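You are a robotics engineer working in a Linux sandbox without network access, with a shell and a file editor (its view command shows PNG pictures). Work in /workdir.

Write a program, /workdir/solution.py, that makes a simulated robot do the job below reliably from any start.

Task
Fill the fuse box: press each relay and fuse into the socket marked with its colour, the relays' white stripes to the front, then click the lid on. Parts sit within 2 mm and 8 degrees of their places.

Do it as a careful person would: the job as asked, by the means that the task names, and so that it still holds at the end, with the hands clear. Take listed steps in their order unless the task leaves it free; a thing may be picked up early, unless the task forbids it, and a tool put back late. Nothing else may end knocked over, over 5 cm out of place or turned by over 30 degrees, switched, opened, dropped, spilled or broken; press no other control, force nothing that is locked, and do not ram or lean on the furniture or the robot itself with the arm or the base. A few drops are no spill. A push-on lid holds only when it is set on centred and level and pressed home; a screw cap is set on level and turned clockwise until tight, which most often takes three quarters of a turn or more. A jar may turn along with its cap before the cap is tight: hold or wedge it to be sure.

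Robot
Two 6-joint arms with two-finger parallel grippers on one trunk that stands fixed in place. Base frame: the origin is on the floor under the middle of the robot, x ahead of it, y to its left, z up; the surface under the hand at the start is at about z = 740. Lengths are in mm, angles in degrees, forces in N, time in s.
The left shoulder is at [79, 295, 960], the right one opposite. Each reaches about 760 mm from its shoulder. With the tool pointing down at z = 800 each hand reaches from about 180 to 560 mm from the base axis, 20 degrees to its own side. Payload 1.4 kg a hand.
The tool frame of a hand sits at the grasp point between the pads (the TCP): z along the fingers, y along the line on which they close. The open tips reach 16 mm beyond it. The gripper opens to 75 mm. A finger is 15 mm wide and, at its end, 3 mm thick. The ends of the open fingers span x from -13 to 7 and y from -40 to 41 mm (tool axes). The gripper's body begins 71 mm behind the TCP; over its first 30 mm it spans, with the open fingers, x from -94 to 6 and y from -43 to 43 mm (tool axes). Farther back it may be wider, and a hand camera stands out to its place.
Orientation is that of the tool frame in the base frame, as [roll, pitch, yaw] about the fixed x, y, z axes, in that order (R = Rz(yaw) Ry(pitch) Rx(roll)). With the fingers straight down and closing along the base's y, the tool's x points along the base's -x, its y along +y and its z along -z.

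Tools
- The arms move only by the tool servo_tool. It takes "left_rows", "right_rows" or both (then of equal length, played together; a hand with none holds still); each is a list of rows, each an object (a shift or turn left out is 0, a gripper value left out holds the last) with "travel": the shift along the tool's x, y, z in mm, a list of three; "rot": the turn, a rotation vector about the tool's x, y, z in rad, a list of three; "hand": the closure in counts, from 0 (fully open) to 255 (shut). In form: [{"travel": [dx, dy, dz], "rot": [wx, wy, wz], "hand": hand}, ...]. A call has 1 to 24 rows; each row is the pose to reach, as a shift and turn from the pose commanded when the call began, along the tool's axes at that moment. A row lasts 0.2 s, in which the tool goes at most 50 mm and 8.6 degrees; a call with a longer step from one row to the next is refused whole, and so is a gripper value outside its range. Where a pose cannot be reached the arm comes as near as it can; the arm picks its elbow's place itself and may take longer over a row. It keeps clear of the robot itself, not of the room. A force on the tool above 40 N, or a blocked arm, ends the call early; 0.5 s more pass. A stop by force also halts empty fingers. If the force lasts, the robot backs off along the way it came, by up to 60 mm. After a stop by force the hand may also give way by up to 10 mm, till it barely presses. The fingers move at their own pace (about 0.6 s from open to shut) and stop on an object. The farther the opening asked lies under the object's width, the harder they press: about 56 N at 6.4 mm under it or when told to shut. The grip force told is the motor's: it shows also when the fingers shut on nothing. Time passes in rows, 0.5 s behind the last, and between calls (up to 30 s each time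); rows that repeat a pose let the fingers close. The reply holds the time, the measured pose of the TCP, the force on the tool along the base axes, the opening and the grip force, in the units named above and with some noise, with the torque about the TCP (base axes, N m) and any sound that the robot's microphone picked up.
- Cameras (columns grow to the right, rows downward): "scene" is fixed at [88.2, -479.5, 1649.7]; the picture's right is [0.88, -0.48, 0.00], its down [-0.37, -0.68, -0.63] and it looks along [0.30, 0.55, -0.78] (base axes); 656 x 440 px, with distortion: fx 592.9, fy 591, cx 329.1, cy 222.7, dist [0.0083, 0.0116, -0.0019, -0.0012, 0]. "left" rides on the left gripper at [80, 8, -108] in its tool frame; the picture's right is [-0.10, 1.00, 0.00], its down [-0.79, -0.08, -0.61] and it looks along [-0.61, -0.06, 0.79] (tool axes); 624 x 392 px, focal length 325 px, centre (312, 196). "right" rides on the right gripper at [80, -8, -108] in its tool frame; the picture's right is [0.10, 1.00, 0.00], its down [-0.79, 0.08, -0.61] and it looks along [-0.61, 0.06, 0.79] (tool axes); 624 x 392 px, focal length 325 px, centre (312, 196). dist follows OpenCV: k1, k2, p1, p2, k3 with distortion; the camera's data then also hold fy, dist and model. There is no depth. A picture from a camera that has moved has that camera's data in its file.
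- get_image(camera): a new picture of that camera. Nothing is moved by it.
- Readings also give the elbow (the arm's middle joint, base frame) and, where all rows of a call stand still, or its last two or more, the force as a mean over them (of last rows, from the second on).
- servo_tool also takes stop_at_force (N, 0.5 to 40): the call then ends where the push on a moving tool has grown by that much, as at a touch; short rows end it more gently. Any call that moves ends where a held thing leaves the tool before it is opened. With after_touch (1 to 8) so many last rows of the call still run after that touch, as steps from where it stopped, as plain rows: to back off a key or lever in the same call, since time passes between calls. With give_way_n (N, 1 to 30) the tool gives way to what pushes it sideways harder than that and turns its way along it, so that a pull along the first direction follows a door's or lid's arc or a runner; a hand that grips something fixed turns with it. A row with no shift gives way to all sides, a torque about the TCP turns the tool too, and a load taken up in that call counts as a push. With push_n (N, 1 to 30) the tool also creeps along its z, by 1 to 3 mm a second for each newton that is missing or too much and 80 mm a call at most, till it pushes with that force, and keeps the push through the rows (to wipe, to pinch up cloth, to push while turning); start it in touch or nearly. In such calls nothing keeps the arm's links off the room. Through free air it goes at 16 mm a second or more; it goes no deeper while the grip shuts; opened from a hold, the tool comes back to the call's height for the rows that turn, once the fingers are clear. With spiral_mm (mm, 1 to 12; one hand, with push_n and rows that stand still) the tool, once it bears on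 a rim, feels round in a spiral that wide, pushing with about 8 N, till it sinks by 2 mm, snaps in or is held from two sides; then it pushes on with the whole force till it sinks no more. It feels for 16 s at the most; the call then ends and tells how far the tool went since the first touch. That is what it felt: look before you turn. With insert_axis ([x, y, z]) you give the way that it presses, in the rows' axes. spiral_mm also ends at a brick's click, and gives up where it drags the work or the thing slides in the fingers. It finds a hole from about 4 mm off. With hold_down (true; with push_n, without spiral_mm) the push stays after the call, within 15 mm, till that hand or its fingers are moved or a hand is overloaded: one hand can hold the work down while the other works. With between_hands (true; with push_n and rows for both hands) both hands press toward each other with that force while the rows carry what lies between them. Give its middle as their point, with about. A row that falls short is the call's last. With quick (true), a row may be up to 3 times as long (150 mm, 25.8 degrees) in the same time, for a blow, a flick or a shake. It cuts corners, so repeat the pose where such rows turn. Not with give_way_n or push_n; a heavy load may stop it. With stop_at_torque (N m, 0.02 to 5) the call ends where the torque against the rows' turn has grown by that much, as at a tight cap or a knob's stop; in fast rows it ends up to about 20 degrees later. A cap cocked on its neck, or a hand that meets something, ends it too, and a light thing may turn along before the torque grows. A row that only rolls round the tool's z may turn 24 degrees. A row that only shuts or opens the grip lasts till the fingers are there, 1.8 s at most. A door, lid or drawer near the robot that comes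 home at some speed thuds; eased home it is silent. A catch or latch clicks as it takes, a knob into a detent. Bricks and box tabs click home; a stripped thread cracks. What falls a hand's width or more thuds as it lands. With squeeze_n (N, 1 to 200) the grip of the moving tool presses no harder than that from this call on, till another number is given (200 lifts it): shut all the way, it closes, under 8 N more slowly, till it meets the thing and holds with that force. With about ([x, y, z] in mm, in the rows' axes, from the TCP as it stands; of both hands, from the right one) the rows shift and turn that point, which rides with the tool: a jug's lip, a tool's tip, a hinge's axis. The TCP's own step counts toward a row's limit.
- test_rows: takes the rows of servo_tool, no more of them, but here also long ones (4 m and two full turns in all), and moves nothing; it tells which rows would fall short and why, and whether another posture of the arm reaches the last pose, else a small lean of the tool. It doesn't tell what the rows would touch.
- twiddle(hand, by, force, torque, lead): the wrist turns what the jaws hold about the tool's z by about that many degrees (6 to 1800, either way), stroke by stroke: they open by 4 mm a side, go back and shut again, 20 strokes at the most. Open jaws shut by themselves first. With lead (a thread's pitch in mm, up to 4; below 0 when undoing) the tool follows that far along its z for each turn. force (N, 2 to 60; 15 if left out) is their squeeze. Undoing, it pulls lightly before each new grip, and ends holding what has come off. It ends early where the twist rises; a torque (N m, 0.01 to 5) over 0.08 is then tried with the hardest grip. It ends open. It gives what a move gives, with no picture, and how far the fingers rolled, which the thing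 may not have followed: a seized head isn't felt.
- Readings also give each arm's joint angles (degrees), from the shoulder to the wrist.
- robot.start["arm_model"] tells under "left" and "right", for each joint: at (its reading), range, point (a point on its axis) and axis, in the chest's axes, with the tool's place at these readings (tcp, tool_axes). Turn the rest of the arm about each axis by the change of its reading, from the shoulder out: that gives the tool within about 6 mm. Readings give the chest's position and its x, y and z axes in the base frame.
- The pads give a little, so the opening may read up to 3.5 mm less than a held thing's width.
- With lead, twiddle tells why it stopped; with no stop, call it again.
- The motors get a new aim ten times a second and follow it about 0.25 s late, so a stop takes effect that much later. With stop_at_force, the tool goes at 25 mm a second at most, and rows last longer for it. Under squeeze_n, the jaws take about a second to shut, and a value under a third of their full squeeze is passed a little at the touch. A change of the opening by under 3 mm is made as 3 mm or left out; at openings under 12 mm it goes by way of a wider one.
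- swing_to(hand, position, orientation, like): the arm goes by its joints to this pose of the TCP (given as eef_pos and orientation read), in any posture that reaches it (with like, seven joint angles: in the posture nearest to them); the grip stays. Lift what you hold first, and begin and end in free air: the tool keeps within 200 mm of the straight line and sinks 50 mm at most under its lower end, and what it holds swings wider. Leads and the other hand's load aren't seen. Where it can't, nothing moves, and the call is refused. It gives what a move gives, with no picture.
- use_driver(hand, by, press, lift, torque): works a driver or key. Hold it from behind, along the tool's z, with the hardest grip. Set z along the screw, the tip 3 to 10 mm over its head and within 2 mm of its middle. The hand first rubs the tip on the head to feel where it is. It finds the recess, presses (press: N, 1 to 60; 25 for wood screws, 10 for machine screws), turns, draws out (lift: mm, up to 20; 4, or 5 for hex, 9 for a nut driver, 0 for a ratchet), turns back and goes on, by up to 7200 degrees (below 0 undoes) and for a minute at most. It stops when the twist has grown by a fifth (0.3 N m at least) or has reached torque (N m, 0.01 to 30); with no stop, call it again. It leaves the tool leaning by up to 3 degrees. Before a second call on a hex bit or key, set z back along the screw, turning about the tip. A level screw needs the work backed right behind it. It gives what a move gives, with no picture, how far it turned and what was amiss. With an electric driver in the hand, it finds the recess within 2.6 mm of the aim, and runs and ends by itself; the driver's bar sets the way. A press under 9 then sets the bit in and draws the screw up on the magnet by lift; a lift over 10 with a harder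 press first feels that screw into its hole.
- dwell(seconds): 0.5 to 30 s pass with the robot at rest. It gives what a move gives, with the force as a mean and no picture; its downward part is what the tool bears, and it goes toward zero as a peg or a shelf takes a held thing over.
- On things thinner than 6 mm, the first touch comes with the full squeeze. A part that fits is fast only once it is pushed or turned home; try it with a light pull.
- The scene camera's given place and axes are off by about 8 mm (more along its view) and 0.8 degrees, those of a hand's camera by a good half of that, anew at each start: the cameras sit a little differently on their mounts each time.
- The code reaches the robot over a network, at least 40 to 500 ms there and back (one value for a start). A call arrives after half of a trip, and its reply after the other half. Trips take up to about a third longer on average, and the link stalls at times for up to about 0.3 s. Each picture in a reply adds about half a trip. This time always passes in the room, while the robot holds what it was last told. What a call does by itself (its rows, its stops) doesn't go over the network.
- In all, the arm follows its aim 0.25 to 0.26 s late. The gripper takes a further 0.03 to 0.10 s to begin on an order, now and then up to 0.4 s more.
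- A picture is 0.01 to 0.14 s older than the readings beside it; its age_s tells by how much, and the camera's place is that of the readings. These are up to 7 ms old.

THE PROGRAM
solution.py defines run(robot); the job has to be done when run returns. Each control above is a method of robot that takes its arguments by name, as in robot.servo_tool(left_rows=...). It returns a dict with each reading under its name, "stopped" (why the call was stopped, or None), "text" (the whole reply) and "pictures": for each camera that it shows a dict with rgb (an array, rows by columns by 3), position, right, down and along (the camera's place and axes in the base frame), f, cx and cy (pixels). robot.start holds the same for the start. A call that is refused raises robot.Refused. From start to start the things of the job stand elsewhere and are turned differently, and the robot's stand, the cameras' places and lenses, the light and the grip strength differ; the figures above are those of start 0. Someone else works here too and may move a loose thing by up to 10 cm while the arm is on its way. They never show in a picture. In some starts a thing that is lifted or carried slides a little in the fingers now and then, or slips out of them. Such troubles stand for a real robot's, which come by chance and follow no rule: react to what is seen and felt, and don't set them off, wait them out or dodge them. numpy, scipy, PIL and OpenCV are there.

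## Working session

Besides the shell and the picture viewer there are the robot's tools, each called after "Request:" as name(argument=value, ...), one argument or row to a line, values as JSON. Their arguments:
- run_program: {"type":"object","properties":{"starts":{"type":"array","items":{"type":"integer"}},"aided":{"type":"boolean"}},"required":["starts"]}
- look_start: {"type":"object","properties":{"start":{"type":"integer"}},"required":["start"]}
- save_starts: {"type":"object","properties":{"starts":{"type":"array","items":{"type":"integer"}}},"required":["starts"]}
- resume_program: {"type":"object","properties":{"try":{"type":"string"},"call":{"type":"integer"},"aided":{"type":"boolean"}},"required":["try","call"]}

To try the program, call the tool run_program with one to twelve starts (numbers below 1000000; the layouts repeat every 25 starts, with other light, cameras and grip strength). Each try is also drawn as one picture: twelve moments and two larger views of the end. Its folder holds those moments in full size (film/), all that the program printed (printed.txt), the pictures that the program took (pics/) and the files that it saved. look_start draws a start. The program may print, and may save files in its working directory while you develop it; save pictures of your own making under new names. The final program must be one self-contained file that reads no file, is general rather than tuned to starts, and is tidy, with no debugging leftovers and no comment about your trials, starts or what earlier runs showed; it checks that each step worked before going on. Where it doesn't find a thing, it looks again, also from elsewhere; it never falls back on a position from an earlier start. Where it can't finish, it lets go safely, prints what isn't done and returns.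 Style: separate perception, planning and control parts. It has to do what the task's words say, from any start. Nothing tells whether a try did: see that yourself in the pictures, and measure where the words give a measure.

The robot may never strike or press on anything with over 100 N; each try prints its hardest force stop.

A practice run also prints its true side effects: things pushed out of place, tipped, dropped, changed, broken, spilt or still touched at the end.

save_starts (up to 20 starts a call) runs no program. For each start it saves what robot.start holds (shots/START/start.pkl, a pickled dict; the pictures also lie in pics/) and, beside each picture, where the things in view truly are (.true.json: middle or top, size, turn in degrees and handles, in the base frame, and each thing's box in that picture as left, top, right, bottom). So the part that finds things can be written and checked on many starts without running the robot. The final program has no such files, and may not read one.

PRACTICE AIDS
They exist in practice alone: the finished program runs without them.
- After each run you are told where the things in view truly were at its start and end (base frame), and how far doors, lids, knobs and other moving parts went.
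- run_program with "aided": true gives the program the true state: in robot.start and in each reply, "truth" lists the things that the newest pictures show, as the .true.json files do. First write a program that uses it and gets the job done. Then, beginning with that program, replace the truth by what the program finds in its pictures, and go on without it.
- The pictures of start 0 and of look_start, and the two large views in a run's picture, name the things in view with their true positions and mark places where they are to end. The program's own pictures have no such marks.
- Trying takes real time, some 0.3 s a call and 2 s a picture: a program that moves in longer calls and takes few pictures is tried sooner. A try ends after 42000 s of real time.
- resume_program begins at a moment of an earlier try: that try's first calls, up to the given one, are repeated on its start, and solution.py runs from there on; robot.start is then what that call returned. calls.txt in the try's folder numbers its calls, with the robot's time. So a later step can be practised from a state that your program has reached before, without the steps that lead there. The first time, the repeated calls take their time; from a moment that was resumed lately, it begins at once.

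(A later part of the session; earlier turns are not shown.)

```bash
cd /workdir; cat src/a_geometry.py src/b_shapes.py src/c_vision.py
```

```text
"""Fill a fuse box with relays and fuses, then click its lid on."""
from collections import Counter

import cv2
import numpy as np
from scipy.ndimage import maximum_filter
from scipy.spatial.transform import Rotation

# ======================================================================================
# Geometry. Lengths are in mm, angles in degrees; a pose is a 4x4 matrix.
# A thing's own frame has x to its rear, y to its left and z up.
# ======================================================================================

X, Y, Z = np.eye(3)
POINTING_DOWN = np.diag([-1.0, 1.0, -1.0])


def pose(place=(0, 0, 0), turn=np.eye(3)):
    matrix = np.eye(4)
    matrix[:3, :3], matrix[:3, 3] = turn, place
    return matrix


def turn_about(vector):
    return Rotation.from_rotvec(vector, degrees=True).as_matrix()


def turn_vector(matrix):
    return Rotation.from_matrix(matrix[:3, :3]).as_rotvec(degrees=True)


def inverse(matrix):
    back = matrix[:3, :3].T
    return pose(-back @ matrix[:3, 3], back)


def apply(matrix, points):
    return np.asarray(points, float) @ matrix[:3, :3].T + matrix[:3, 3]


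def shifted(matrix, shift):
    """The same pose, moved along the base axes."""
    return pose(shift) @ matrix


def level_pose(place, yaw):
    return pose(place, turn_about(Z * yaw))


def yaw_of(matrix):
    return np.degrees(np.arctan2(matrix[1, 0] - matrix[0, 1], matrix[0, 0] + matrix[1, 1]))


def difference(first, second):
    """Shift and turn vector, along the base axes, that lead from one pose to another."""
    return second[:3, 3] - first[:3, 3], turn_vector(second[:3, :3] @ first[:3, :3].T)


def unit(vectors):
    return vectors / (np.linalg.norm(vectors, axis=-1, keepdims=True) + 1e-9)


def hand_pose(place, yaw, lean):
    """The tool with its fingers down, leaning forward by lean, and its camera toward the front."""
    return pose(place, turn_about(Z * yaw) @ turn_about(-Y * lean) @ POINTING_DOWN)


def between(first, second, share):
    shift, turn = difference(first, second)
    return pose(first[:3, 3] + share * shift, turn_about(share * turn) @ first[:3, :3])


# ======================================================================================
# Perception: what the things look like
# ======================================================================================

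BENCH_Z = 740.0
PAINT = {
    "orange": (240, 115, 35), "yellow": (235, 200, 30), "green": (35, 175, 75),
    "red": (215, 30, 35), "blue": (35, 105, 220), "purple": (115, 55, 175),
    "grey": (150, 150, 150), "black": (45, 45, 45), "white": (230, 230, 230),
    "wood": (160, 134, 96), "holder": (108, 108, 108), "box": (58, 58, 58),
    "socket": (112, 112, 116), "handle": (60, 60, 64), "print": (170, 170, 170),
    "some fuse": (220, 110, 35), "some relay": (110, 105, 115), "clear": (146, 128, 104),
}
BRIGHTER = np.ones(3) / np.sqrt(3)
ANY_CONTRAST = np.zeros(3)
CORNER_SIGNS = np.array([(a, b, c) for a in (-1, 1) for b in (-1, 1) for c in (-1, 1)])


def contrast_of(colour):
    """The direction in colour space in which a paint stands out from dull surroundings."""
    chroma = np.array(PAINT[colour], float) - np.mean(PAINT[colour])
    if colour == "clear":
        return unit(np.array([-1.0, 0.0, 1.0]))
    if colour.startswith("some") or np.linalg.norm(chroma) < 50:
        return ANY_CONTRAST
    return unit(chroma)


class Block:
    """A box with rounded edges, set in its shape's frame by a pose.

    creases: edges between two seen faces show too. joined: the top (1) or bottom (-1) edges don't show.
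    """

    def __init__(self, place, size, colour, radius=0.0, creases=False, joined=0, weight=1.0):
        self.pose = pose(place)
        self.half = np.array(size, float) / 2
        self.colour, self.radius, self.creases, self.joined, self.weight = colour, radius, creases, joined, weight

    def corners(self, margin=0.0):
        return apply(self.pose, CORNER_SIGNS * (self.half + margin))

    def faces(self, eye):
        """Outline and paint of each face that is turned to the eye."""
        local = apply(inverse(self.pose), eye)
        for axis in range(3):
            if abs(local[axis]) > self.half[axis]:
                side = CORNER_SIGNS[:, axis] == np.sign(local[axis])
                shade = 0.65 + 0.35 * abs(self.pose[2, axis])
                yield self.corners()[side][[0, 1, 3, 2]], np.array(PAINT[self.colour]) * shade

    def lines(self, eye):
        """The edges seen from the eye: ends, outward direction, radius, contrast, weight."""
        local, core = apply(inverse(self.pose), eye), self.half - self.radius
        for along in range(3):
            a, b = (along + 1) % 3, (along + 2) % 3
            for signs in ((-1, -1), (-1, 1), (1, -1), (1, 1)):
                seen = [s * local[k] > self.half[k] for s, k in zip(signs, (a, b))]
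                out = np.zeros(3)
                out[[a, b]] = signs
                if not any(seen) or (all(seen) and not self.creases) or out[2] * self.joined > 0:
                    continue
                reach = np.eye(3)[along] * core[along]
                ends = apply(self.pose, [out * core - reach, out * core + reach])
                contrast = ANY_CONTRAST if all(seen) else contrast_of(self.colour)
                yield ends, self.pose[:3, :3] @ out, self.radius, contrast, self.weight

    def hides(self, eye, points, margin):
        """Which points lie behind this block, grown by the margin."""
        back = inverse(self.pose)
        start = apply(back, eye)
        ray = apply(back, points) - start + 1e-9
        low, high = (-self.half - margin - start) / ray, (self.half + margin - start) / ray
        enter, leave = np.minimum(low, high).max(1), np.maximum(low, high).min(1)
        return (enter < leave) & (leave > 0) & (enter < 1 - (2 * margin + 2) / np.linalg.norm(ray, axis=1))


class Mark:
    """A printed rectangle on a face; sides names its clean edges: front, rear, left, right."""

    def __init__(self, place, size, colour, sides="frlr", weight=1.0):
        self.pose = pose(place)
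        self.half = np.array([size[0], size[1], 0.0]) / 2
        self.colour, self.sides, self.weight = colour, sides, weight

    def faces(self, eye):
        if apply(inverse(self.pose), eye)[2] > 0:
            yield apply(self.pose, CORNER_SIGNS[[0, 2, 6, 4]] * self.half), np.array(PAINT[self.colour])

    def lines(self, eye):
        if unit(apply(inverse(self.pose), eye))[2] < 0.1:
            return
        for flag, out, along in zip(self.sides, (-X, X, Y, -Y), (Y, Y, X, X)):
            if flag != "-":
                ends = apply(self.pose, [(out - along) * self.half, (out + along) * self.half])
                yield ends, self.pose[:3, :3] @ out, 0.0, BRIGHTER, self.weight


def placed(pieces, where):
    """Fresh pieces of a part, moved to their place in a larger shape."""
    for piece in pieces:
        piece.pose = where @ piece.pose
    return pieces


class Relay:
    """A part's origin is the middle of its body's underside; its pins reach below that."""
    name, colours = "relay", ("black", "grey", "purple")
    length, width, height, pins = 28.0, 28.0, 26.0, 12.0

    @staticmethod
    def pieces(colour, close=False):
        return [Block((0, 0, 13), (27.8, 27.8, 26), colour, radius=1.5),
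                Mark((-9.7, 0, 26), (5.35, 22.4), "white"),
                Mark((5, 0, 26), (12, 17), "print" if colour == "grey" else "socket", sides="----")]


class Fuse:
    name, colours = "fuse", ("yellow", "green", "orange", "red", "blue")
    length, width, height, pins = 30.0, 9.0, 22.0, 12.0

    @staticmethod
    def pieces(colour, close=False):
        return [Block((0, 0, 9.25), (28.4, 8.1, 18.5), colour, radius=0.5, joined=1),
                Block((0, 0, 20.1), (29.9, 9.2, 3.2), "some fuse", radius=0.5, creases=close, joined=0 if close else -1)]


HOLDER_HEIGHT = 20.0
HOLDER_SIZE = {Relay: (104, 160), Fuse: (106, 170)}
HOLDER_SLOTS = {Relay: [(-29, 58), (-29, 0), (-29, -58), (29, 29), (29, -29)],
                Fuse: [(x, y) for x in (-29, 29) for y in (69, 23, -23, -69)]}
BOX_HEIGHT = 36.0
SOCKETS = {Relay: [(31.5, 100.0 - 50 * i) for i in range(5)],
           Fuse: [(-22.55, 30.48 * (3.5 - i)) for i in range(8)]}
LABEL_X = {Relay: 4.4, Fuse: -44.7}


def holder_pieces(kind):
    """A holder's origin is the middle of its top."""
    return [Block((0, 0, -HOLDER_HEIGHT / 2), (*HOLDER_SIZE[kind], HOLDER_HEIGHT), "holder", creases=True)]


def box_pieces():
    """The box's origin is the middle of its printed top."""
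    pieces = [Block((-1, 0, -BOX_HEIGHT / 2), (116, 254, BOX_HEIGHT), "box", weight=0)]
    for x, y in SOCKETS[Fuse]:
        pieces += [Mark((x, y, 0), (31.3, 11.5), "socket", sides="-rlr"),
                   Mark((LABEL_X[Fuse], y, 0), (10.4, 24.5), "some fuse")]
    for x, y in SOCKETS[Relay]:
        pieces += [Mark((x, y, 0), (30.6, 30.6), "socket", sides="-rlr"),
                   Mark((14.1, y, 0), (4.2, 22.5), "white"),
                   Mark((LABEL_X[Relay], y, 0), (10.9, 40.6), "print", sides="f-lr", weight=0.5)]
    return pieces



LID_HEIGHT = 45.0
HANDLE = np.array([15.5, 66.0, 21.7])


def lid_pieces():
    """The lid's origin is the middle of its clear top, under the handle."""
    return [Block((0, 0, -LID_HEIGHT / 2), (125.3, 266, LID_HEIGHT), "clear", radius=2.0, weight=0.5),
            Block((0, 0, HANDLE[2] / 2), HANDLE, "handle", radius=2.0)]

# ======================================================================================
# Perception: finding a shape in a picture and fitting its pose
# ======================================================================================

def colour_balance(picture):
    """Gains for red, green and blue that give the bench its usual colour."""
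    rgb, gains = picture["rgb"][::2, ::2].reshape(-1, 3).astype(float), np.ones(3)
    for _ in range(3):
        red, green, blue = (rgb * gains).T
        wood = (red > 1.07 * green) & (green > 1.12 * blue) & (red < 2.3 * blue) & (red > 60)
        if wood.mean() > 0.02:
            gains = np.array(PAINT["wood"]) / np.median(rgb[wood], axis=0)
    return gains


class View:
    """One picture. told is the camera's pose by the readings; covered marks useless pixels."""

    def __init__(self, picture, balance=np.ones(3)):
        self.rgb = np.minimum(picture["rgb"] * balance, 255 * balance.min()).astype(np.float32)
        self.focal = np.array([picture["f"], picture.get("fy", picture["f"])])
        self.centre = np.array([picture["cx"], picture["cy"]]) - 0.5
        self.distortion = np.array(picture.get("dist", np.zeros(5)), float)
        axes = np.array([picture["right"], picture["down"], picture["along"]]).T
        self.told = pose(picture["position"], Rotation.from_matrix(axes).as_matrix())
        self.covered = np.zeros(self.rgb.shape[:2], np.uint8)

    def pixels(self, points):
        """Where points given in the camera's frame show."""
        flat = points[..., :2] / np.maximum(points[..., 2:], 1e-3)
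        if self.distortion.any():
            k1, k2, p1, p2, k3 = self.distortion
            x, y = np.clip(flat[..., 0], -2, 2), np.clip(flat[..., 1], -2, 2)
            r2 = x * x + y * y
            gain = 1 + r2 * (k1 + r2 * (k2 + r2 * k3))
            flat = np.stack([x * gain + 2 * p1 * x * y + p2 * (r2 + 2 * x * x),
                             y * gain + 2 * p2 * x * y + p1 * (r2 + 2 * y * y)], -1)
        return np.clip(flat * self.focal + self.centre, -5000, 5000)

    def colours(self, pixels, image=None):
        """The picture's values at a two-dimensional array of pixels."""
        image = self.rgb if image is None else image
        return cv2.remap(image, pixels.astype(np.float32), None, cv2.INTER_CUBIC, borderMode=cv2.BORDER_REPLICATE)

    def usable(self, pixels):
        rows, columns = self.covered.shape
        u, v = np.round(pixels[..., 0]).astype(int), np.round(pixels[..., 1]).astype(int)
        inside = (u >= 3) & (u < columns - 3) & (v >= 3) & (v < rows - 3)
        return inside & (self.covered[np.clip(v, 0, rows - 1), np.clip(u, 0, columns - 1)] == 0)

    def cover(self, points, margin=3):
        """Mark the hull of points in the camera's frame as useless."""
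        hull = cv2.convexHull(np.round(self.pixels(points)).astype(np.int32))
        cv2.fillConvexPoly(self.covered, hull, 1)
        cv2.polylines(self.covered, [hull], True, 1, 2 * margin + 1)


class EdgePoints:
    """Points along the edges of a shape that show in a view."""
    SPACING = 3.0

    def __init__(self, view, pieces, seen):
        eye = inverse(seen)[:3, 3]
        rows = []
        for owner, piece in enumerate(pieces):
            for ends, out, radius, contrast, weight in piece.lines(eye) if piece.weight else ():
                length = np.linalg.norm(np.diff(view.pixels(apply(seen, ends)), axis=0))
                if length < 4:
                    continue
                count = int(min((length - 4) / self.SPACING + 1, 60))
                share = (2 + (length - 4) * (np.arange(count) + 0.5) / count) / length
                points = ends[0] + share[:, None] * (ends[1] - ends[0])
                along = unit(ends[1] - ends[0])
                across = unit(np.cross(along, ends[0] - eye))
                across *= np.sign(across @ out)
                rest = np.r_[across, along, contrast, weight, owner]
                rows.append(np.c_[points + radius * across, np.tile(rest, (count, 1))])
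        table = np.vstack(rows) if rows else np.zeros((0, 14))
        in_camera = apply(seen, table[:, :3])
        keep = view.usable(view.pixels(in_camera)) & (in_camera[:, 2] > 20)
        for owner, piece in enumerate(pieces):
            if isinstance(piece, Block):
                keep &= ~piece.hides(eye, table[:, :3], 1.0) | (table[:, 13] == owner) | self.rests_on(piece, table)
        table = table[keep]
        self.points, self.across, self.along = table[:, :3], table[:, 3:6], table[:, 6:9]
        self.contrast, self.weight, self.owner = table[:, 9:12], table[:, 12], table[:, 13].astype(int)

    @staticmethod
    def rests_on(block, table):
        return apply(inverse(block.pose), table[:, :3])[:, 2] > block.half[2] - 0.7

    def normals(self, view, seen):
        """Each point's pixel and the outward direction there."""
        at = view.pixels(apply(seen, self.points))
        normal = unit(view.pixels(apply(seen, self.points + 0.1 * self.along)) - at)[:, ::-1] * (1, -1)
        outward = view.pixels(apply(seen, self.points + 0.1 * self.across)) - at
        return at, normal * np.sign((outward * normal).sum(1))[:, None]

    def search(self, view, seen, reach):
        """For each point: the nearby edge in the picture, its normal, and how clear it is."""
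        at, normal = self.normals(view, seen)
        tangent = normal[:, ::-1] * (1, -1)
        steps = np.arange(-2 * reach - 4, 2 * reach + 5) / 2
        line = at[:, None] + steps[None, :, None] * normal[:, None]
        profile = sum(view.colours(line + side * tangent[:, None]) for side in (-1.5, -0.5, 0.5, 1.5)) / 4
        slope = (profile[:, :-4] + profile[:, 1:-3] - profile[:, 3:-1] - profile[:, 4:]) / 3
        steps = steps[2:-2]
        directed = self.contrast.any(1)[:, None]
        response = np.where(directed, np.einsum("nsc,nc->ns", slope, self.contrast), np.linalg.norm(slope, axis=2))
        middle = response[:, 1:-1]
        peak = (middle >= response[:, :-2]) & (middle > response[:, 2:]) & (middle > 0)
        merit = peak * np.sqrt(np.maximum(middle, 0)) * np.exp(-0.5 * (steps[1:-1] / (0.8 * reach)) ** 2)
        best, each = merit.argmax(1) + 1, np.arange(len(at))
        before, top, after = (response[each, best + k] for k in (-1, 0, 1))
        offset = steps[best] + 0.25 * (before - after) / np.minimum(before - 2 * top + after, -1e-6)
        clear = np.clip((top - 2.5) / 8, 0, 1) * (merit.max(1) > 0)
        return at + np.clip(offset, -reach - 1, reach + 1)[:, None] * normal, normal, clear


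class Fit:
    """A shape's pose in the camera's frame, fitted to the edges in a view.

    freedom is how far the pose may be off the guess along and about the shape's x, y and z.
    support is the share of edge points that were found, count how many that is; strain is the squared
    distance from the guess in units of freedom.
    """
    SCATTER = 1.0

    def __init__(self, view, pieces, guess, freedom, reaches=(7, 5, 3, 2, 2), start=np.eye(4)):
        self.seen, self.support, self.count, self.strain = guess @ start, 0.0, 0, 0.0
        stiffness = np.diag(1 / np.array(freedom, float) ** 2)
        for reach in reaches:
            self.edges = EdgePoints(view, pieces, self.seen)
            if len(self.edges.points) < 6:
                self.support, self.count = 0.0, 0
                return
            targets, normals, clear = self.edges.search(view, self.seen, reach)
            for tolerance in (reach, reach / 2, reach / 3.5):
                errors = self.step(view, targets, normals, clear, tolerance, guess, stiffness)
            self.found = (np.abs(errors) < 0.9) & (clear > 0.15)
            self.support, self.count = self.found.mean(), int(self.found.sum())
        off = inverse(guess) @ self.seen
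        self.strain = np.sum((np.r_[off[:3, 3], turn_vector(off)] / freedom) ** 2)

    def step(self, view, targets, normals, clear, tolerance, guess, stiffness):
        points = self.edges.points
        in_camera = apply(self.seen, points)
        errors = ((targets - view.pixels(in_camera)) * normals).sum(1)
        scaled = normals * view.focal / in_camera[:, 2:]
        push = np.c_[scaled, -(scaled * in_camera[:, :2]).sum(1) / in_camera[:, 2]] @ self.seen[:3, :3]
        jacobian = np.c_[push, np.cross(points, push) * np.pi / 180]
        weights = self.edges.weight * clear / (1 + (errors / tolerance) ** 2) ** 2 / self.SCATTER ** 2
        off = inverse(guess) @ self.seen
        self.information = jacobian.T @ (jacobian * weights[:, None]) + stiffness
        pull = jacobian.T @ (errors * weights) - stiffness @ np.r_[off[:3, 3], turn_vector(off)]
        change = np.linalg.solve(self.information, pull)
        self.seen = self.seen @ pose(change[:3], turn_about(change[3:]))
        return errors - jacobian @ change


def likely_poses(view, pieces, guess, span, turns=((0, 0, 0),), count=4):
    """The poses, shifted by up to span along the shape's axes, at which most of its edges meet contrast."""
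    smooth = cv2.GaussianBlur(view.rgb, (0, 0), 1.5)
    slopes = [cv2.Sobel(smooth, cv2.CV_32F, 1 - k, k, scale=1 / 8) for k in (0, 1)]
    peaks = []
    for turn in turns:
        seen = guess @ pose(turn=turn_about(turn))
        edges = EdgePoints(view, pieces, seen)
        if len(edges.points) < 6:
            continue
        some = slice(None, None, len(edges.points) // 150 + 1)
        step = max(3.5 * np.median(apply(seen, edges.points)[:, 2]) / view.focal[0], max(span) / 12)
        grid = np.stack(np.meshgrid(*(np.arange(-(s // step), s // step + 1) * step for s in span), indexing="ij"), -1)
        pixels = view.pixels(apply(seen, edges.points[some]) + (grid.reshape(-1, 1, 3) @ guess[:3, :3].T))
        normal, contrast = edges.normals(view, seen)[1][some], edges.contrast[some]
        slope = -sum(view.colours(pixels, slopes[k]) * normal[:, k:k + 1] for k in (0, 1))
        response = np.where(contrast.any(1), (slope * contrast).sum(2), np.linalg.norm(slope, axis=2))
        scores = np.sqrt(np.clip(response, 0, 16)).mean(1).reshape(grid.shape[:3])
        for at in map(tuple, np.argwhere(scores == maximum_filter(scores, 3))):
            peaks.append((scores[at], guess @ pose(grid[at], turn_about(turn))))
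    return [place for _, place in sorted(peaks, key=lambda peak: -peak[0])[:count]]


def best_of(fits):
    return max(fits, key=lambda fit: fit.count * fit.support ** 2, default=None)


def align(view, pieces, guess, span, freedom, turns=((0, 0, 0),), enough=0.88):
    """Fit a shape at a guess; where that fails, at the likeliest poses around it."""
    fit = Fit(view, pieces, guess, freedom)
    if fit.support >= enough:
        return fit
    return best_of([fit] + [Fit(view, pieces, start, freedom) for start in likely_poses(view, pieces, guess, span, turns)])


def tint(rgb):
    """A colour without its brightness."""
    rgb = np.asarray(rgb, np.float32) + 4
    return rgb / rgb.sum(-1, keepdims=True)


def shades(image):
    """How much like wood, how grey and how bright each pixel is; shadows change only the last."""
    near = [np.exp(-((tint(image) - tint(PAINT[name])) ** 2).sum(-1) / 0.065 ** 2) for name in ("wood", "white")]
    return 100 * np.dstack([*near, 0.6 * np.log(image.max(2) + 20.0)]).astype(np.float32)


def draw_flat(pieces, eye, half, cell):
    """A shape on the bench as it shows from the eye on the level plane through its origin."""
    fine = 3
    size = (2 * np.array(half) + 1) * fine
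    canvas = np.full((*size, 3), PAINT["wood"], np.uint8)
    order = sorted(pieces, key=lambda piece: (piece.pose[2, 3] + piece.half[2] > 1,
                                              isinstance(piece, Mark), -np.linalg.norm(piece.pose[:3, 3] - eye)))
    for piece in order:
        for outline, paint in piece.faces(eye):
            flat = eye[:2] + (outline[:, :2] - eye[:2]) * (eye[2] / (eye[2] - outline[:, 2:]))
            corners = (flat / cell * fine + (size - 1) / 2)[:, ::-1]
            cv2.fillConvexPoly(canvas, np.round(corners * 16).astype(np.int32), paint.tolist(), shift=4)
    return cv2.resize(shades(canvas), None, fx=1 / fine, fy=1 / fine, interpolation=cv2.INTER_AREA)


def likeness(image, valid, template):
    """Correlation of a template with the valid part of an image, lowered where little is valid."""
    def slide(picture, kernel):
        return cv2.matchTemplate(np.ascontiguousarray(picture), np.ascontiguousarray(kernel), cv2.TM_CCORR)

    ones = np.ones(template.shape[:2], np.float32)
    template = template - template.mean((0, 1))
    image = (image - image[valid > 0].mean(0)) * valid[..., None]
    count = slide(valid, ones) + 1e-3
    cross, image_spread = slide(image, template), slide((image ** 2).sum(2), ones)
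    template_spread = slide(valid, (template ** 2).sum(2))
    for channel in range(image.shape[2]):
        image_sum, template_sum = slide(image[..., channel], ones), slide(valid, template[..., channel])
        cross -= image_sum * template_sum / count
        image_spread -= image_sum ** 2 / count
        template_spread -= template_sum ** 2 / count
    score = cross / np.sqrt(np.maximum(image_spread, 30 * count) * np.maximum(template_spread, 30 * count))
    return score * np.sqrt(np.minimum(count / (0.6 * ones.size), 1))


def search_bench(view, camera, pieces, guess, span, turns, cell):
    """The likeliest level poses of a shape within span of a guess, tried at some turns; best first."""
    corners = np.vstack([piece.corners() for piece in pieces if isinstance(piece, Block)])
    half = np.ceil((np.abs(corners[:, :2]).max(0) + 14) / cell).astype(int)
    wide = half + int(np.ceil(span / cell))
    grid = np.dstack(np.meshgrid(*(np.arange(-n, n + 1) * cell for n in wide), [0.0], indexing="ij"))
    distance = np.linalg.norm(camera[:3, 3] - guess[:3, 3])
    smooth = cv2.GaussianBlur(shades(view.rgb), (0, 0), max(0.5 * cell * view.focal[0] / distance, 0.5))
    peaks = []
    for turn in turns:
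        frame = guess @ level_pose((0, 0, 0), turn)
        in_camera = apply(inverse(camera) @ frame, grid)
        pixels = view.pixels(in_camera)
        valid = (view.usable(pixels) & (in_camera[..., 2] > 20)).astype(np.float32)
        if valid.sum() < 100:
            continue
        template = draw_flat(pieces, apply(inverse(frame), camera[:3, 3]), half, cell)
        scores = likeness(view.colours(pixels, smooth), valid, cv2.GaussianBlur(template, (0, 0), 0.6))
        for at in np.argwhere((scores == cv2.dilate(scores, np.ones((5, 5)))) & (scores > 0.3)):
            peaks.append((scores[tuple(at)], frame @ pose((*((at - wide + half) * cell), 0))))
    return [place for _, place in sorted(peaks, key=lambda peak: -peak[0])]


def locate(view, camera, pieces, guess, span, turns, cell=3.0):
    """The best fit of a level shape near a guess, or None."""
    freedom = (15, 15, 15, 4, 4, 6)
    fit = best_of(Fit(view, pieces, inverse(camera) @ place, freedom, reaches=(12, 9, 7, 5, 3, 2, 2))
                  for place in search_bench(view, camera, pieces, guess, span, turns, cell)[:6])
    return fit and align(view, pieces, fit.seen, (15, 15, 15), freedom)
```

```bash
cd /workdir; cat src/d_camera.py src/e_colours.py src/f_things.py src/k_plan.py
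```

```text
# ======================================================================================
# Perception: the hand's own place in its camera
# ======================================================================================

# A finger's outline in the tool frame, y counted outward from its pad: down its back, round the tip, up its far edge.
FINGER_OUTLINE = np.array([(6.1, 20.8, -43.5), (6.0, 7.7, -11.6), (5.8, 3.0, 15.3), (6.5, 0.3, 16.0),
                           (-5.0, 0.1, 16.1), (-18.0, 0.2, 2.1), (-36.5, 1.4, -18.9)])
FINGER_BACKS = [[(6.5, 0, 16), (6, 3, 16), (6, 7.7, -11.6), (6, 0, -11.6)],
                [(6, 0, -11.6), (6, 7.7, -11.6), (6, 25, -52), (6, 25, -66), (6, 0, -66)]]
FINGER_PAD = [(6.5, 0, 16), (-5, 0, 16), (-18, 0, 2), (-65, 1, -50), (6, 0, -66)]
CROSSBAR = [(10, -75, -61), (10, 75, -61), (10, 75, -100), (10, -75, -100)]
HAND_CORNERS = np.r_[(80, 0, -108) + CORNER_SIGNS * (11, 18, 11), (-44, 0, -86) + CORNER_SIGNS * (50, 43, 15)]


class Edge:
    """A single edge of an outline."""
    weight = 1.0

    def __init__(self, ends, out):
        self.ends, self.out = ends, out

    def lines(self, eye):
        yield self.ends, self.out, 0.0, ANY_CONTRAST, self.weight


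def on_finger(points, sign, gap):
    return (np.array(points, float) + Y * gap / 2) * (1, sign, 1)


def fit_fingers(view, mount, gap):
    """The tool frame as the camera really sees it, found from the outline of the fingers."""
    pieces = []
    for sign in (-1, 1):
        outline = on_finger(FINGER_OUTLINE, sign, gap)
        pieces += [Edge(outline[i:i + 2], out) for i, out in enumerate([sign * Y] * 2 + [X + Z] + [-sign * Y] * 3)]
    return align(view, pieces, inverse(mount), (14, 14, 16), (5, 5, 5, 0.01, 0.01, 0.01), enough=1.1)


def cover_hand(view, mount, gap, pads=True):
    """Mask the gripper in a view; without the pads, what lies between them stays in sight."""
    view.covered[:] = 0
    seen = inverse(mount)
    view.cover(apply(seen, CROSSBAR))
    for sign in (-1, 1):
        for outline in FINGER_BACKS + [FINGER_PAD] * pads:
            view.cover(apply(seen, on_finger(outline, sign, gap)), margin=3 * pads)


# ======================================================================================
# Perception: colours
# ======================================================================================

HUES = {"red": 0, "orange": 22, "yellow": 51, "green": 131, "blue": 216, "purple": 268}


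def patch(view, seen, middle, size):
    """The colours on a rectangle or in a box of a shape; None where much of it is out of sight."""
    grid = np.stack(np.meshgrid(*(np.linspace(-s / 2, s / 2, 15 if s else 1) for s in size)), -1).reshape(-1, 3)
    pixels = view.pixels(apply(seen, grid + middle))
    usable = view.usable(pixels)
    return np.maximum(view.colours(pixels[None])[0][usable], 0) if usable.mean() > 0.8 else None


def purity(colours):
    return np.ptp(colours, axis=-1) / (colours.max(-1) + 40)


def hue(colours):
    red, green, blue = np.moveaxis(colours, -1, 0)
    return np.degrees(np.arctan2(np.sqrt(3) * (green - blue), 2 * red - green - blue))


def hue_gap(colours, name):
    return np.abs((hue(colours) - HUES[name] + 180) % 360 - 180)


def vivid(colours):
    """A patch's colour where lettering and glare wash it out least."""
    return np.median(colours[np.argsort(-purity(colours))[:len(colours) // 5]], axis=0)


def brightness(colours):
    return colours @ (0.3, 0.59, 0.11)


def name_colour(kind, colours, middle_grey=0.0):
    """Which of a kind's colours a lettered patch has; a brightness between them tells grey from black."""
    colour = vivid(colours)
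    name = min((name for name in kind.colours if name in HUES), key=lambda name: hue_gap(colour, name))
    if kind is Relay and (purity(colour) < 0.21 or hue_gap(colour, name) > 35):
        return "grey" if np.percentile(brightness(colours), 10) > middle_grey else "black"
    return name


def label_colour(view, seen, kind, y):
    """The colour that the box's label asks for at the socket at y."""
    middle = LABEL_X[kind], y, 0
    if kind is Relay:
        label, plate = patch(view, seen, middle, (7, 36, 0)), patch(view, seen, (SOCKETS[kind][0][0], y, 0), (26, 26, 0))
        return None if label is None or plate is None else name_colour(kind, label, 0.86 * np.median(plate))
    label, number = patch(view, seen, middle, (5, 20, 0)), patch(view, seen, middle, (5, 10, 0))
    if label is None or number is None:
        return None
    name = name_colour(kind, label)
    # In bright light orange pales to yellow, but its number is white where yellow's is black.
    return "orange" if name == "yellow" and number.mean() > 0.98 * label.mean() else name


def part_colour(view, seen, kind, holder_grey):
    """The colour of an upright part: a relay's by its top, a fuse's by its shaded front.

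    Gives None where the place doesn't show, and an empty name where no part stands there.
    """
    face = patch(view, seen, *(((0, 0, kind.height), (24, 24, 0)) if kind is Relay else ((-14.2, 0, 9), (0, 5, 14))))
    if face is None:
        return None
    colour = name_colour(kind, face, 0.92 * holder_grey)
    outline = Fit(view, kind.pieces(colour), seen, (1, 1, 0.5, 1, 1, 2), reaches=(3, 2)).support
    there = outline > 0.58 if kind is Relay else outline > 0.3 and np.median(purity(face)) > 0.2
    return colour if there else ""


def top_brightness(view, seen, pieces):
    """How bright the top of a shape's first block is, where the others don't hide it."""
    grid = np.stack(np.meshgrid(*(np.linspace(-half + 4, half - 4, 21) for half in pieces[0].half[:2]), 0), -1).reshape(-1, 3)
    for piece in pieces[1:]:
        if isinstance(piece, Block):
            grid = grid[~piece.hides(inverse(seen)[:3, 3], grid, 1.0)]
    pixels = view.pixels(apply(seen, grid))
    values = brightness(view.colours(pixels[None])[0])[view.usable(pixels)]
    return np.percentile(values, 65) if len(values) > 30 else None


# ======================================================================================
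# Perception: what stands where
# ======================================================================================

LOOSE_RISE = 8.0
ALL_TURNS = np.arange(-49, 50, 7)


class Seat:
    """A socket or a holder's slot.

    label is the colour that a socket asks for, holds that of the part in it, rise how far that part is above home.
    """

    def __init__(self, thing, kind, place):
        self.thing, self.kind, self.place = thing, kind, place
        self.label, self.holds, self.rise, self.fast = None, None, 0.0, False

    def __str__(self):
        number = [seat for seat in self.thing.seats if seat.kind is self.kind].index(self) + 1
        return f"{self.kind.name} place {number} from the left ({self.label})"

    @property
    def done(self):
        return self.fast and self.holds == self.label

    def takes(self, source):
        """Whether the part in another seat, or loose in this one, is to end here."""
        wanted = source.kind is self.kind and source.holds == self.label and not source.done
        return wanted and (source is self if source.holds == source.label else not self.holds)

    def local(self, rise=None):
        return pose((*self.place, self.rise if rise is None else rise))

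    def pose(self, arm, rise=None):
        return self.thing.pose(arm) @ self.local(rise)


class Thing:
    """Something that stands level. Each arm keeps its own sighting: the pose, and its sag at that time."""
    known = True

    def __init__(self, name, expected):
        self.name, self.latest, self.height = name, expected, expected[2, 3]
        self.seats, self.sightings = [], {}

    def body(self):
        raise NotImplementedError

    def read(self, view, fit):
        """Note what a view tells of its seats."""

    def pieces(self, without=None):
        parts = [placed(seat.kind.pieces(seat.holds), seat.local())
                 for seat in self.seats if seat.holds and seat is not without]
        return sum(parts, self.body())

    def pose(self, arm):
        return self.sightings[arm.side][0] if arm.side in self.sightings else self.latest

    def keep(self, arm, place):
        """Keep an arm's sighting; the other arm's is void if the thing has moved."""
        if np.linalg.norm((place - self.pose(arm))[:3, 3]) > 35:
            self.sightings.clear()
        self.latest = place
        self.sightings[arm.side] = place, arm.sag.copy()

    def attend(self, arm):
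        """Give the arm the sag that goes with its sighting."""
        if arm.side in self.sightings:
            arm.sag = self.sightings[arm.side][1].copy()

    def fit(self, arm, view, span=130.0, without=None):
        """Its fit in a view, at its last pose or else within span of that; None where it doesn't show."""
        pieces, guess = self.pieces(without), self.pose(arm)
        fit = align(view, pieces, inverse(arm.camera) @ guess, (14, 14, 14), (8, 8, 8, 2, 2, 2))
        if span and (fit.support < 0.85 or arm.side not in self.sightings):
            fit = best_of(filter(None, [fit, locate(view, arm.camera, pieces, guess, span, ALL_TURNS - yaw_of(guess))]))
        place = arm.camera @ fit.seen
        plausible = abs(place[2, 3] - self.height) < 30 and place[2, 2] > np.cos(np.radians(9))
        return fit if plausible and fit.support > 0.65 and fit.count > 60 else None

    def sight(self, arm, view, **options):
        """Fit it in a view and keep the result."""
        fit = self.fit(arm, view, **options)
        if fit:
            arm.level_by(fit.seen)
            self.keep(arm, arm.camera @ fit.seen)
        return fit


class Box(Thing):
    def __init__(self):
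        super().__init__("fuse box", pose((520, 40, BENCH_Z + BOX_HEIGHT)))
        self.seats = [Seat(self, kind, place) for kind in (Relay, Fuse) for place in SOCKETS[kind]]

    def body(self):
        return box_pieces()

    @property
    def known(self):
        return all(seat.label for seat in self.seats)

    def read(self, view, fit):
        for seat in self.seats:
            seat.label = seat.label or label_colour(view, fit.seen, seat.kind, seat.place[1])


class Holder(Thing):
    def __init__(self, kind):
        super().__init__(kind.name + " holder", pose((440, 280 if kind is Relay else -230, BENCH_Z + HOLDER_HEIGHT)))
        self.kind, self.seats = kind, [Seat(self, kind, place) for place in HOLDER_SLOTS[kind]]
        self.doubt(self.seats)

    def body(self):
        return holder_pieces(self.kind)

    def doubt(self, seats):
        """Have these slots read anew."""
        for seat in seats:
            seat.holds = "some " + self.kind.name

    @property
    def known(self):
        return all(seat.holds in (None, *self.kind.colours) for seat in self.seats)

    def read(self, view, fit):
        grey = top_brightness(view, fit.seen, self.pieces())
        for seat in self.seats:
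            if grey and seat.holds not in (None, *self.kind.colours):
                colour = part_colour(view, fit.seen @ seat.local(), self.kind, grey)
                if colour is not None:
                    seat.holds = colour or None


class Lid(Thing):
    def __init__(self):
        super().__init__("lid", pose((590, 330, BENCH_Z + LID_HEIGHT)))
        self.fast = False

    def body(self):
        return lid_pieces()


class Load:
    """What a hand holds. grip is its pose in the tool frame; it may slide down and turn about the closing line."""
    SLIDES = [pose(Z * slide, turn_about(Y * turn)) for slide in (0, -4, 4, -8, 8, -12) for turn in (0, -7, 7)]

    def __init__(self, name, pieces, width, grip):
        across = level_pose((0, 0, 0), 90 * np.round(np.degrees(np.arctan2(-grip[1, 0], grip[1, 1])) / 90))
        pitch = np.degrees(np.arctan2(-grip[0, 2], -grip[2, 2]))
        squared = pose(grip[:3, 3] * (1, 0, 1), turn_about(Y * pitch) @ POINTING_DOWN)
        self.first = self.grip = squared @ inverse(across)
        self.pivot = across @ pose(inverse(squared)[:3, 3])
        self.name, self.pieces, self.width = name, placed(pieces, inverse(self.pivot)), width

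    def track(self, arm, view):
        """Find it between the fingers and mask it in the view."""
        cover_hand(view, arm.mount, self.width + 1, pads=False)
        guess = inverse(arm.mount) @ self.first @ self.pivot
        fit = max((Fit(view, self.pieces, guess, (1.2, 1, 4, 1, 3.5, 1), (5, 3, 2, 2), slide) for slide in self.SLIDES),
                  key=lambda fit: fit.count * fit.support - fit.strain)
        if fit.support > 0.55:
            self.grip = arm.mount @ fit.seen @ inverse(self.pivot)
        cover_hand(view, arm.mount, arm.gap)
        if self.pieces[0].colour != "clear":
            corners = apply(self.pivot, self.pieces[0].corners())
            view.cover(apply(inverse(arm.mount) @ self.grip, np.r_[corners, corners * (0.8, 0.8, 1) - Z * Fuse.pins]))
        return fit

    def tool_for(self, place):
        return place @ inverse(self.grip)

    @property
    def clearance(self):
        """How far the fingertips are above its origin."""
        return apply(inverse(self.grip), FINGER_OUTLINE[3:5])[:, 2].min()


# ======================================================================================
# Planning: grasps, views and the order of the parts
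# ======================================================================================

TRAVEL_Z, LOWEST_VIEW_Z = 860.0, 830.0
LEANS = (20, 24, 28, 32, 36, 16, 12, 8)
ROOM, LEAST_ROOM = 36.0, 3.0


def at_height(tool, z):
    return shifted(tool, Z * (z - tool[2, 3]))


def grasp_of(kind, lean):
    """The tool in a part's frame: the fingertips end a little above its underside."""
    return hand_pose((0, 0, 22.5 if kind is Relay else 21.5), 0, lean)


def lid_grasp(lean):
    """The tool in the lid's frame: the fingertips are on the ends of the handle."""
    return hand_pose((-5, 0, 19.5), 0, lean)


def room_at(arm, tools, height=TRAVEL_Z):
    """The least joint margin at these poses and on the way up from them."""
    return min(arm.margin(each) for tool in tools for each in (tool, at_height(tool, height)))


def choose_lean(arm, places, grasp, leans=LEANS, height=TRAVEL_Z):
    """The first lean that has room at all the places, else the one with the most room; and that room."""
    options = []
    for lean in leans:
        room = room_at(arm, [place @ grasp(lean) for place in places], height)
        if room >= ROOM:
            return lean, room
        options.append((room, lean))
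    return max(options)[::-1]


def viewpoint(arm, target, distance=300.0, swing=0.0):
    """A pose from which a point shows clear of the fingers; None where the arm reaches none."""
    out = target - arm.linkage.points[0]
    ahead = arm.mount[:3, 3] + distance * turn_about(-Y * 21) @ Z
    for lean in (0, 10, 20, 30, 38):
        for share in (0, 0.5, 1):
            turn = hand_pose((0, 0, 0), swing + share * np.degrees(np.arctan2(out[1], out[0])), lean)
            tool = shifted(turn, target - apply(turn, ahead))
            tool = at_height(tool, max(tool[2, 3], LOWEST_VIEW_Z))
            if arm.margin(tool) > 12:
                return tool
    return None


def search_targets(arm, near):
    """Points to look at for a thing: where it is expected, around there, then all the bench on that arm's side."""
    side = 1 if arm.side == "left" else -1
    bench = [np.array([x, side * y, near[2]]) for x in (380, 560) for y in (0, 200, 400)]
    around = [near + shift for shift in (0 * X, 70 * side * Y, -50 * X, -70 * side * Y, 50 * X)]
    return around[:2] + sorted(around[2:] + bench, key=lambda point: np.linalg.norm(point - near))


class Carry:
    """One arm takes a part from a seat to a socket."""

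    def __init__(self, arm, source, socket):
        self.arm, self.source, self.socket = arm, source, socket
        self.lean, self.room = choose_lean(arm, [source.pose(arm), socket.pose(arm, 0)],
                                           lambda lean: grasp_of(source.kind, lean))

    @property
    def ease(self):
        return min(self.room, ROOM) - 0.3 * abs(self.lean - LEANS[0])


def best_carry(arms, source, socket):
    return max((Carry(arm, source, socket) for arm in arms), key=lambda carry: carry.ease)


def plan_part(arms, box, source, socket):
    """The first carry toward a socket: straight there, or to a free socket from which either arm goes on."""
    direct = best_carry(arms, source, socket)
    if direct.room >= ROOM - (14 if source.thing is box else 6):
        return direct
    stops = [seat for seat in box.seats if seat.kind is socket.kind and not seat.holds and seat is not socket]
    routes = [[direct]] + [[best_carry(arms, source, stop), best_carry(arms, stop, socket)] for stop in stops]
    route = max(routes, key=lambda carries: min(carry.ease for carry in carries) - 3 * len(carries))
    return route[0] if min(carry.room for carry in route) > LEAST_ROOM else None


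def plan_next(arms, box, holders):
    """The next carry, or None. Parts that rest in the box come first; sockets far from their holder are filled first."""
    sides = {holder.kind: holder.latest[1, 3] for holder in holders}
    sockets = sorted(box.seats, key=lambda seat: -abs(seat.pose(arms[0])[1, 3] - sides[seat.kind]))
    for thing in (box, *holders):
        for socket in sockets:
            carries = filter(None, (plan_part(arms, box, source, socket) for source in thing.seats if socket.takes(source)))
            carry = max(carries, key=lambda carry: carry.ease, default=None)
            if carry:
                return carry
    return None


def missing_parts(box, holders):
    """The kind and colour of each part that a socket asks for and no seat holds."""
    wanted = Counter((seat.kind, seat.label) for seat in box.seats)
    return list(wanted - Counter((seat.kind, seat.holds) for thing in (box, *holders) for seat in thing.seats))
```

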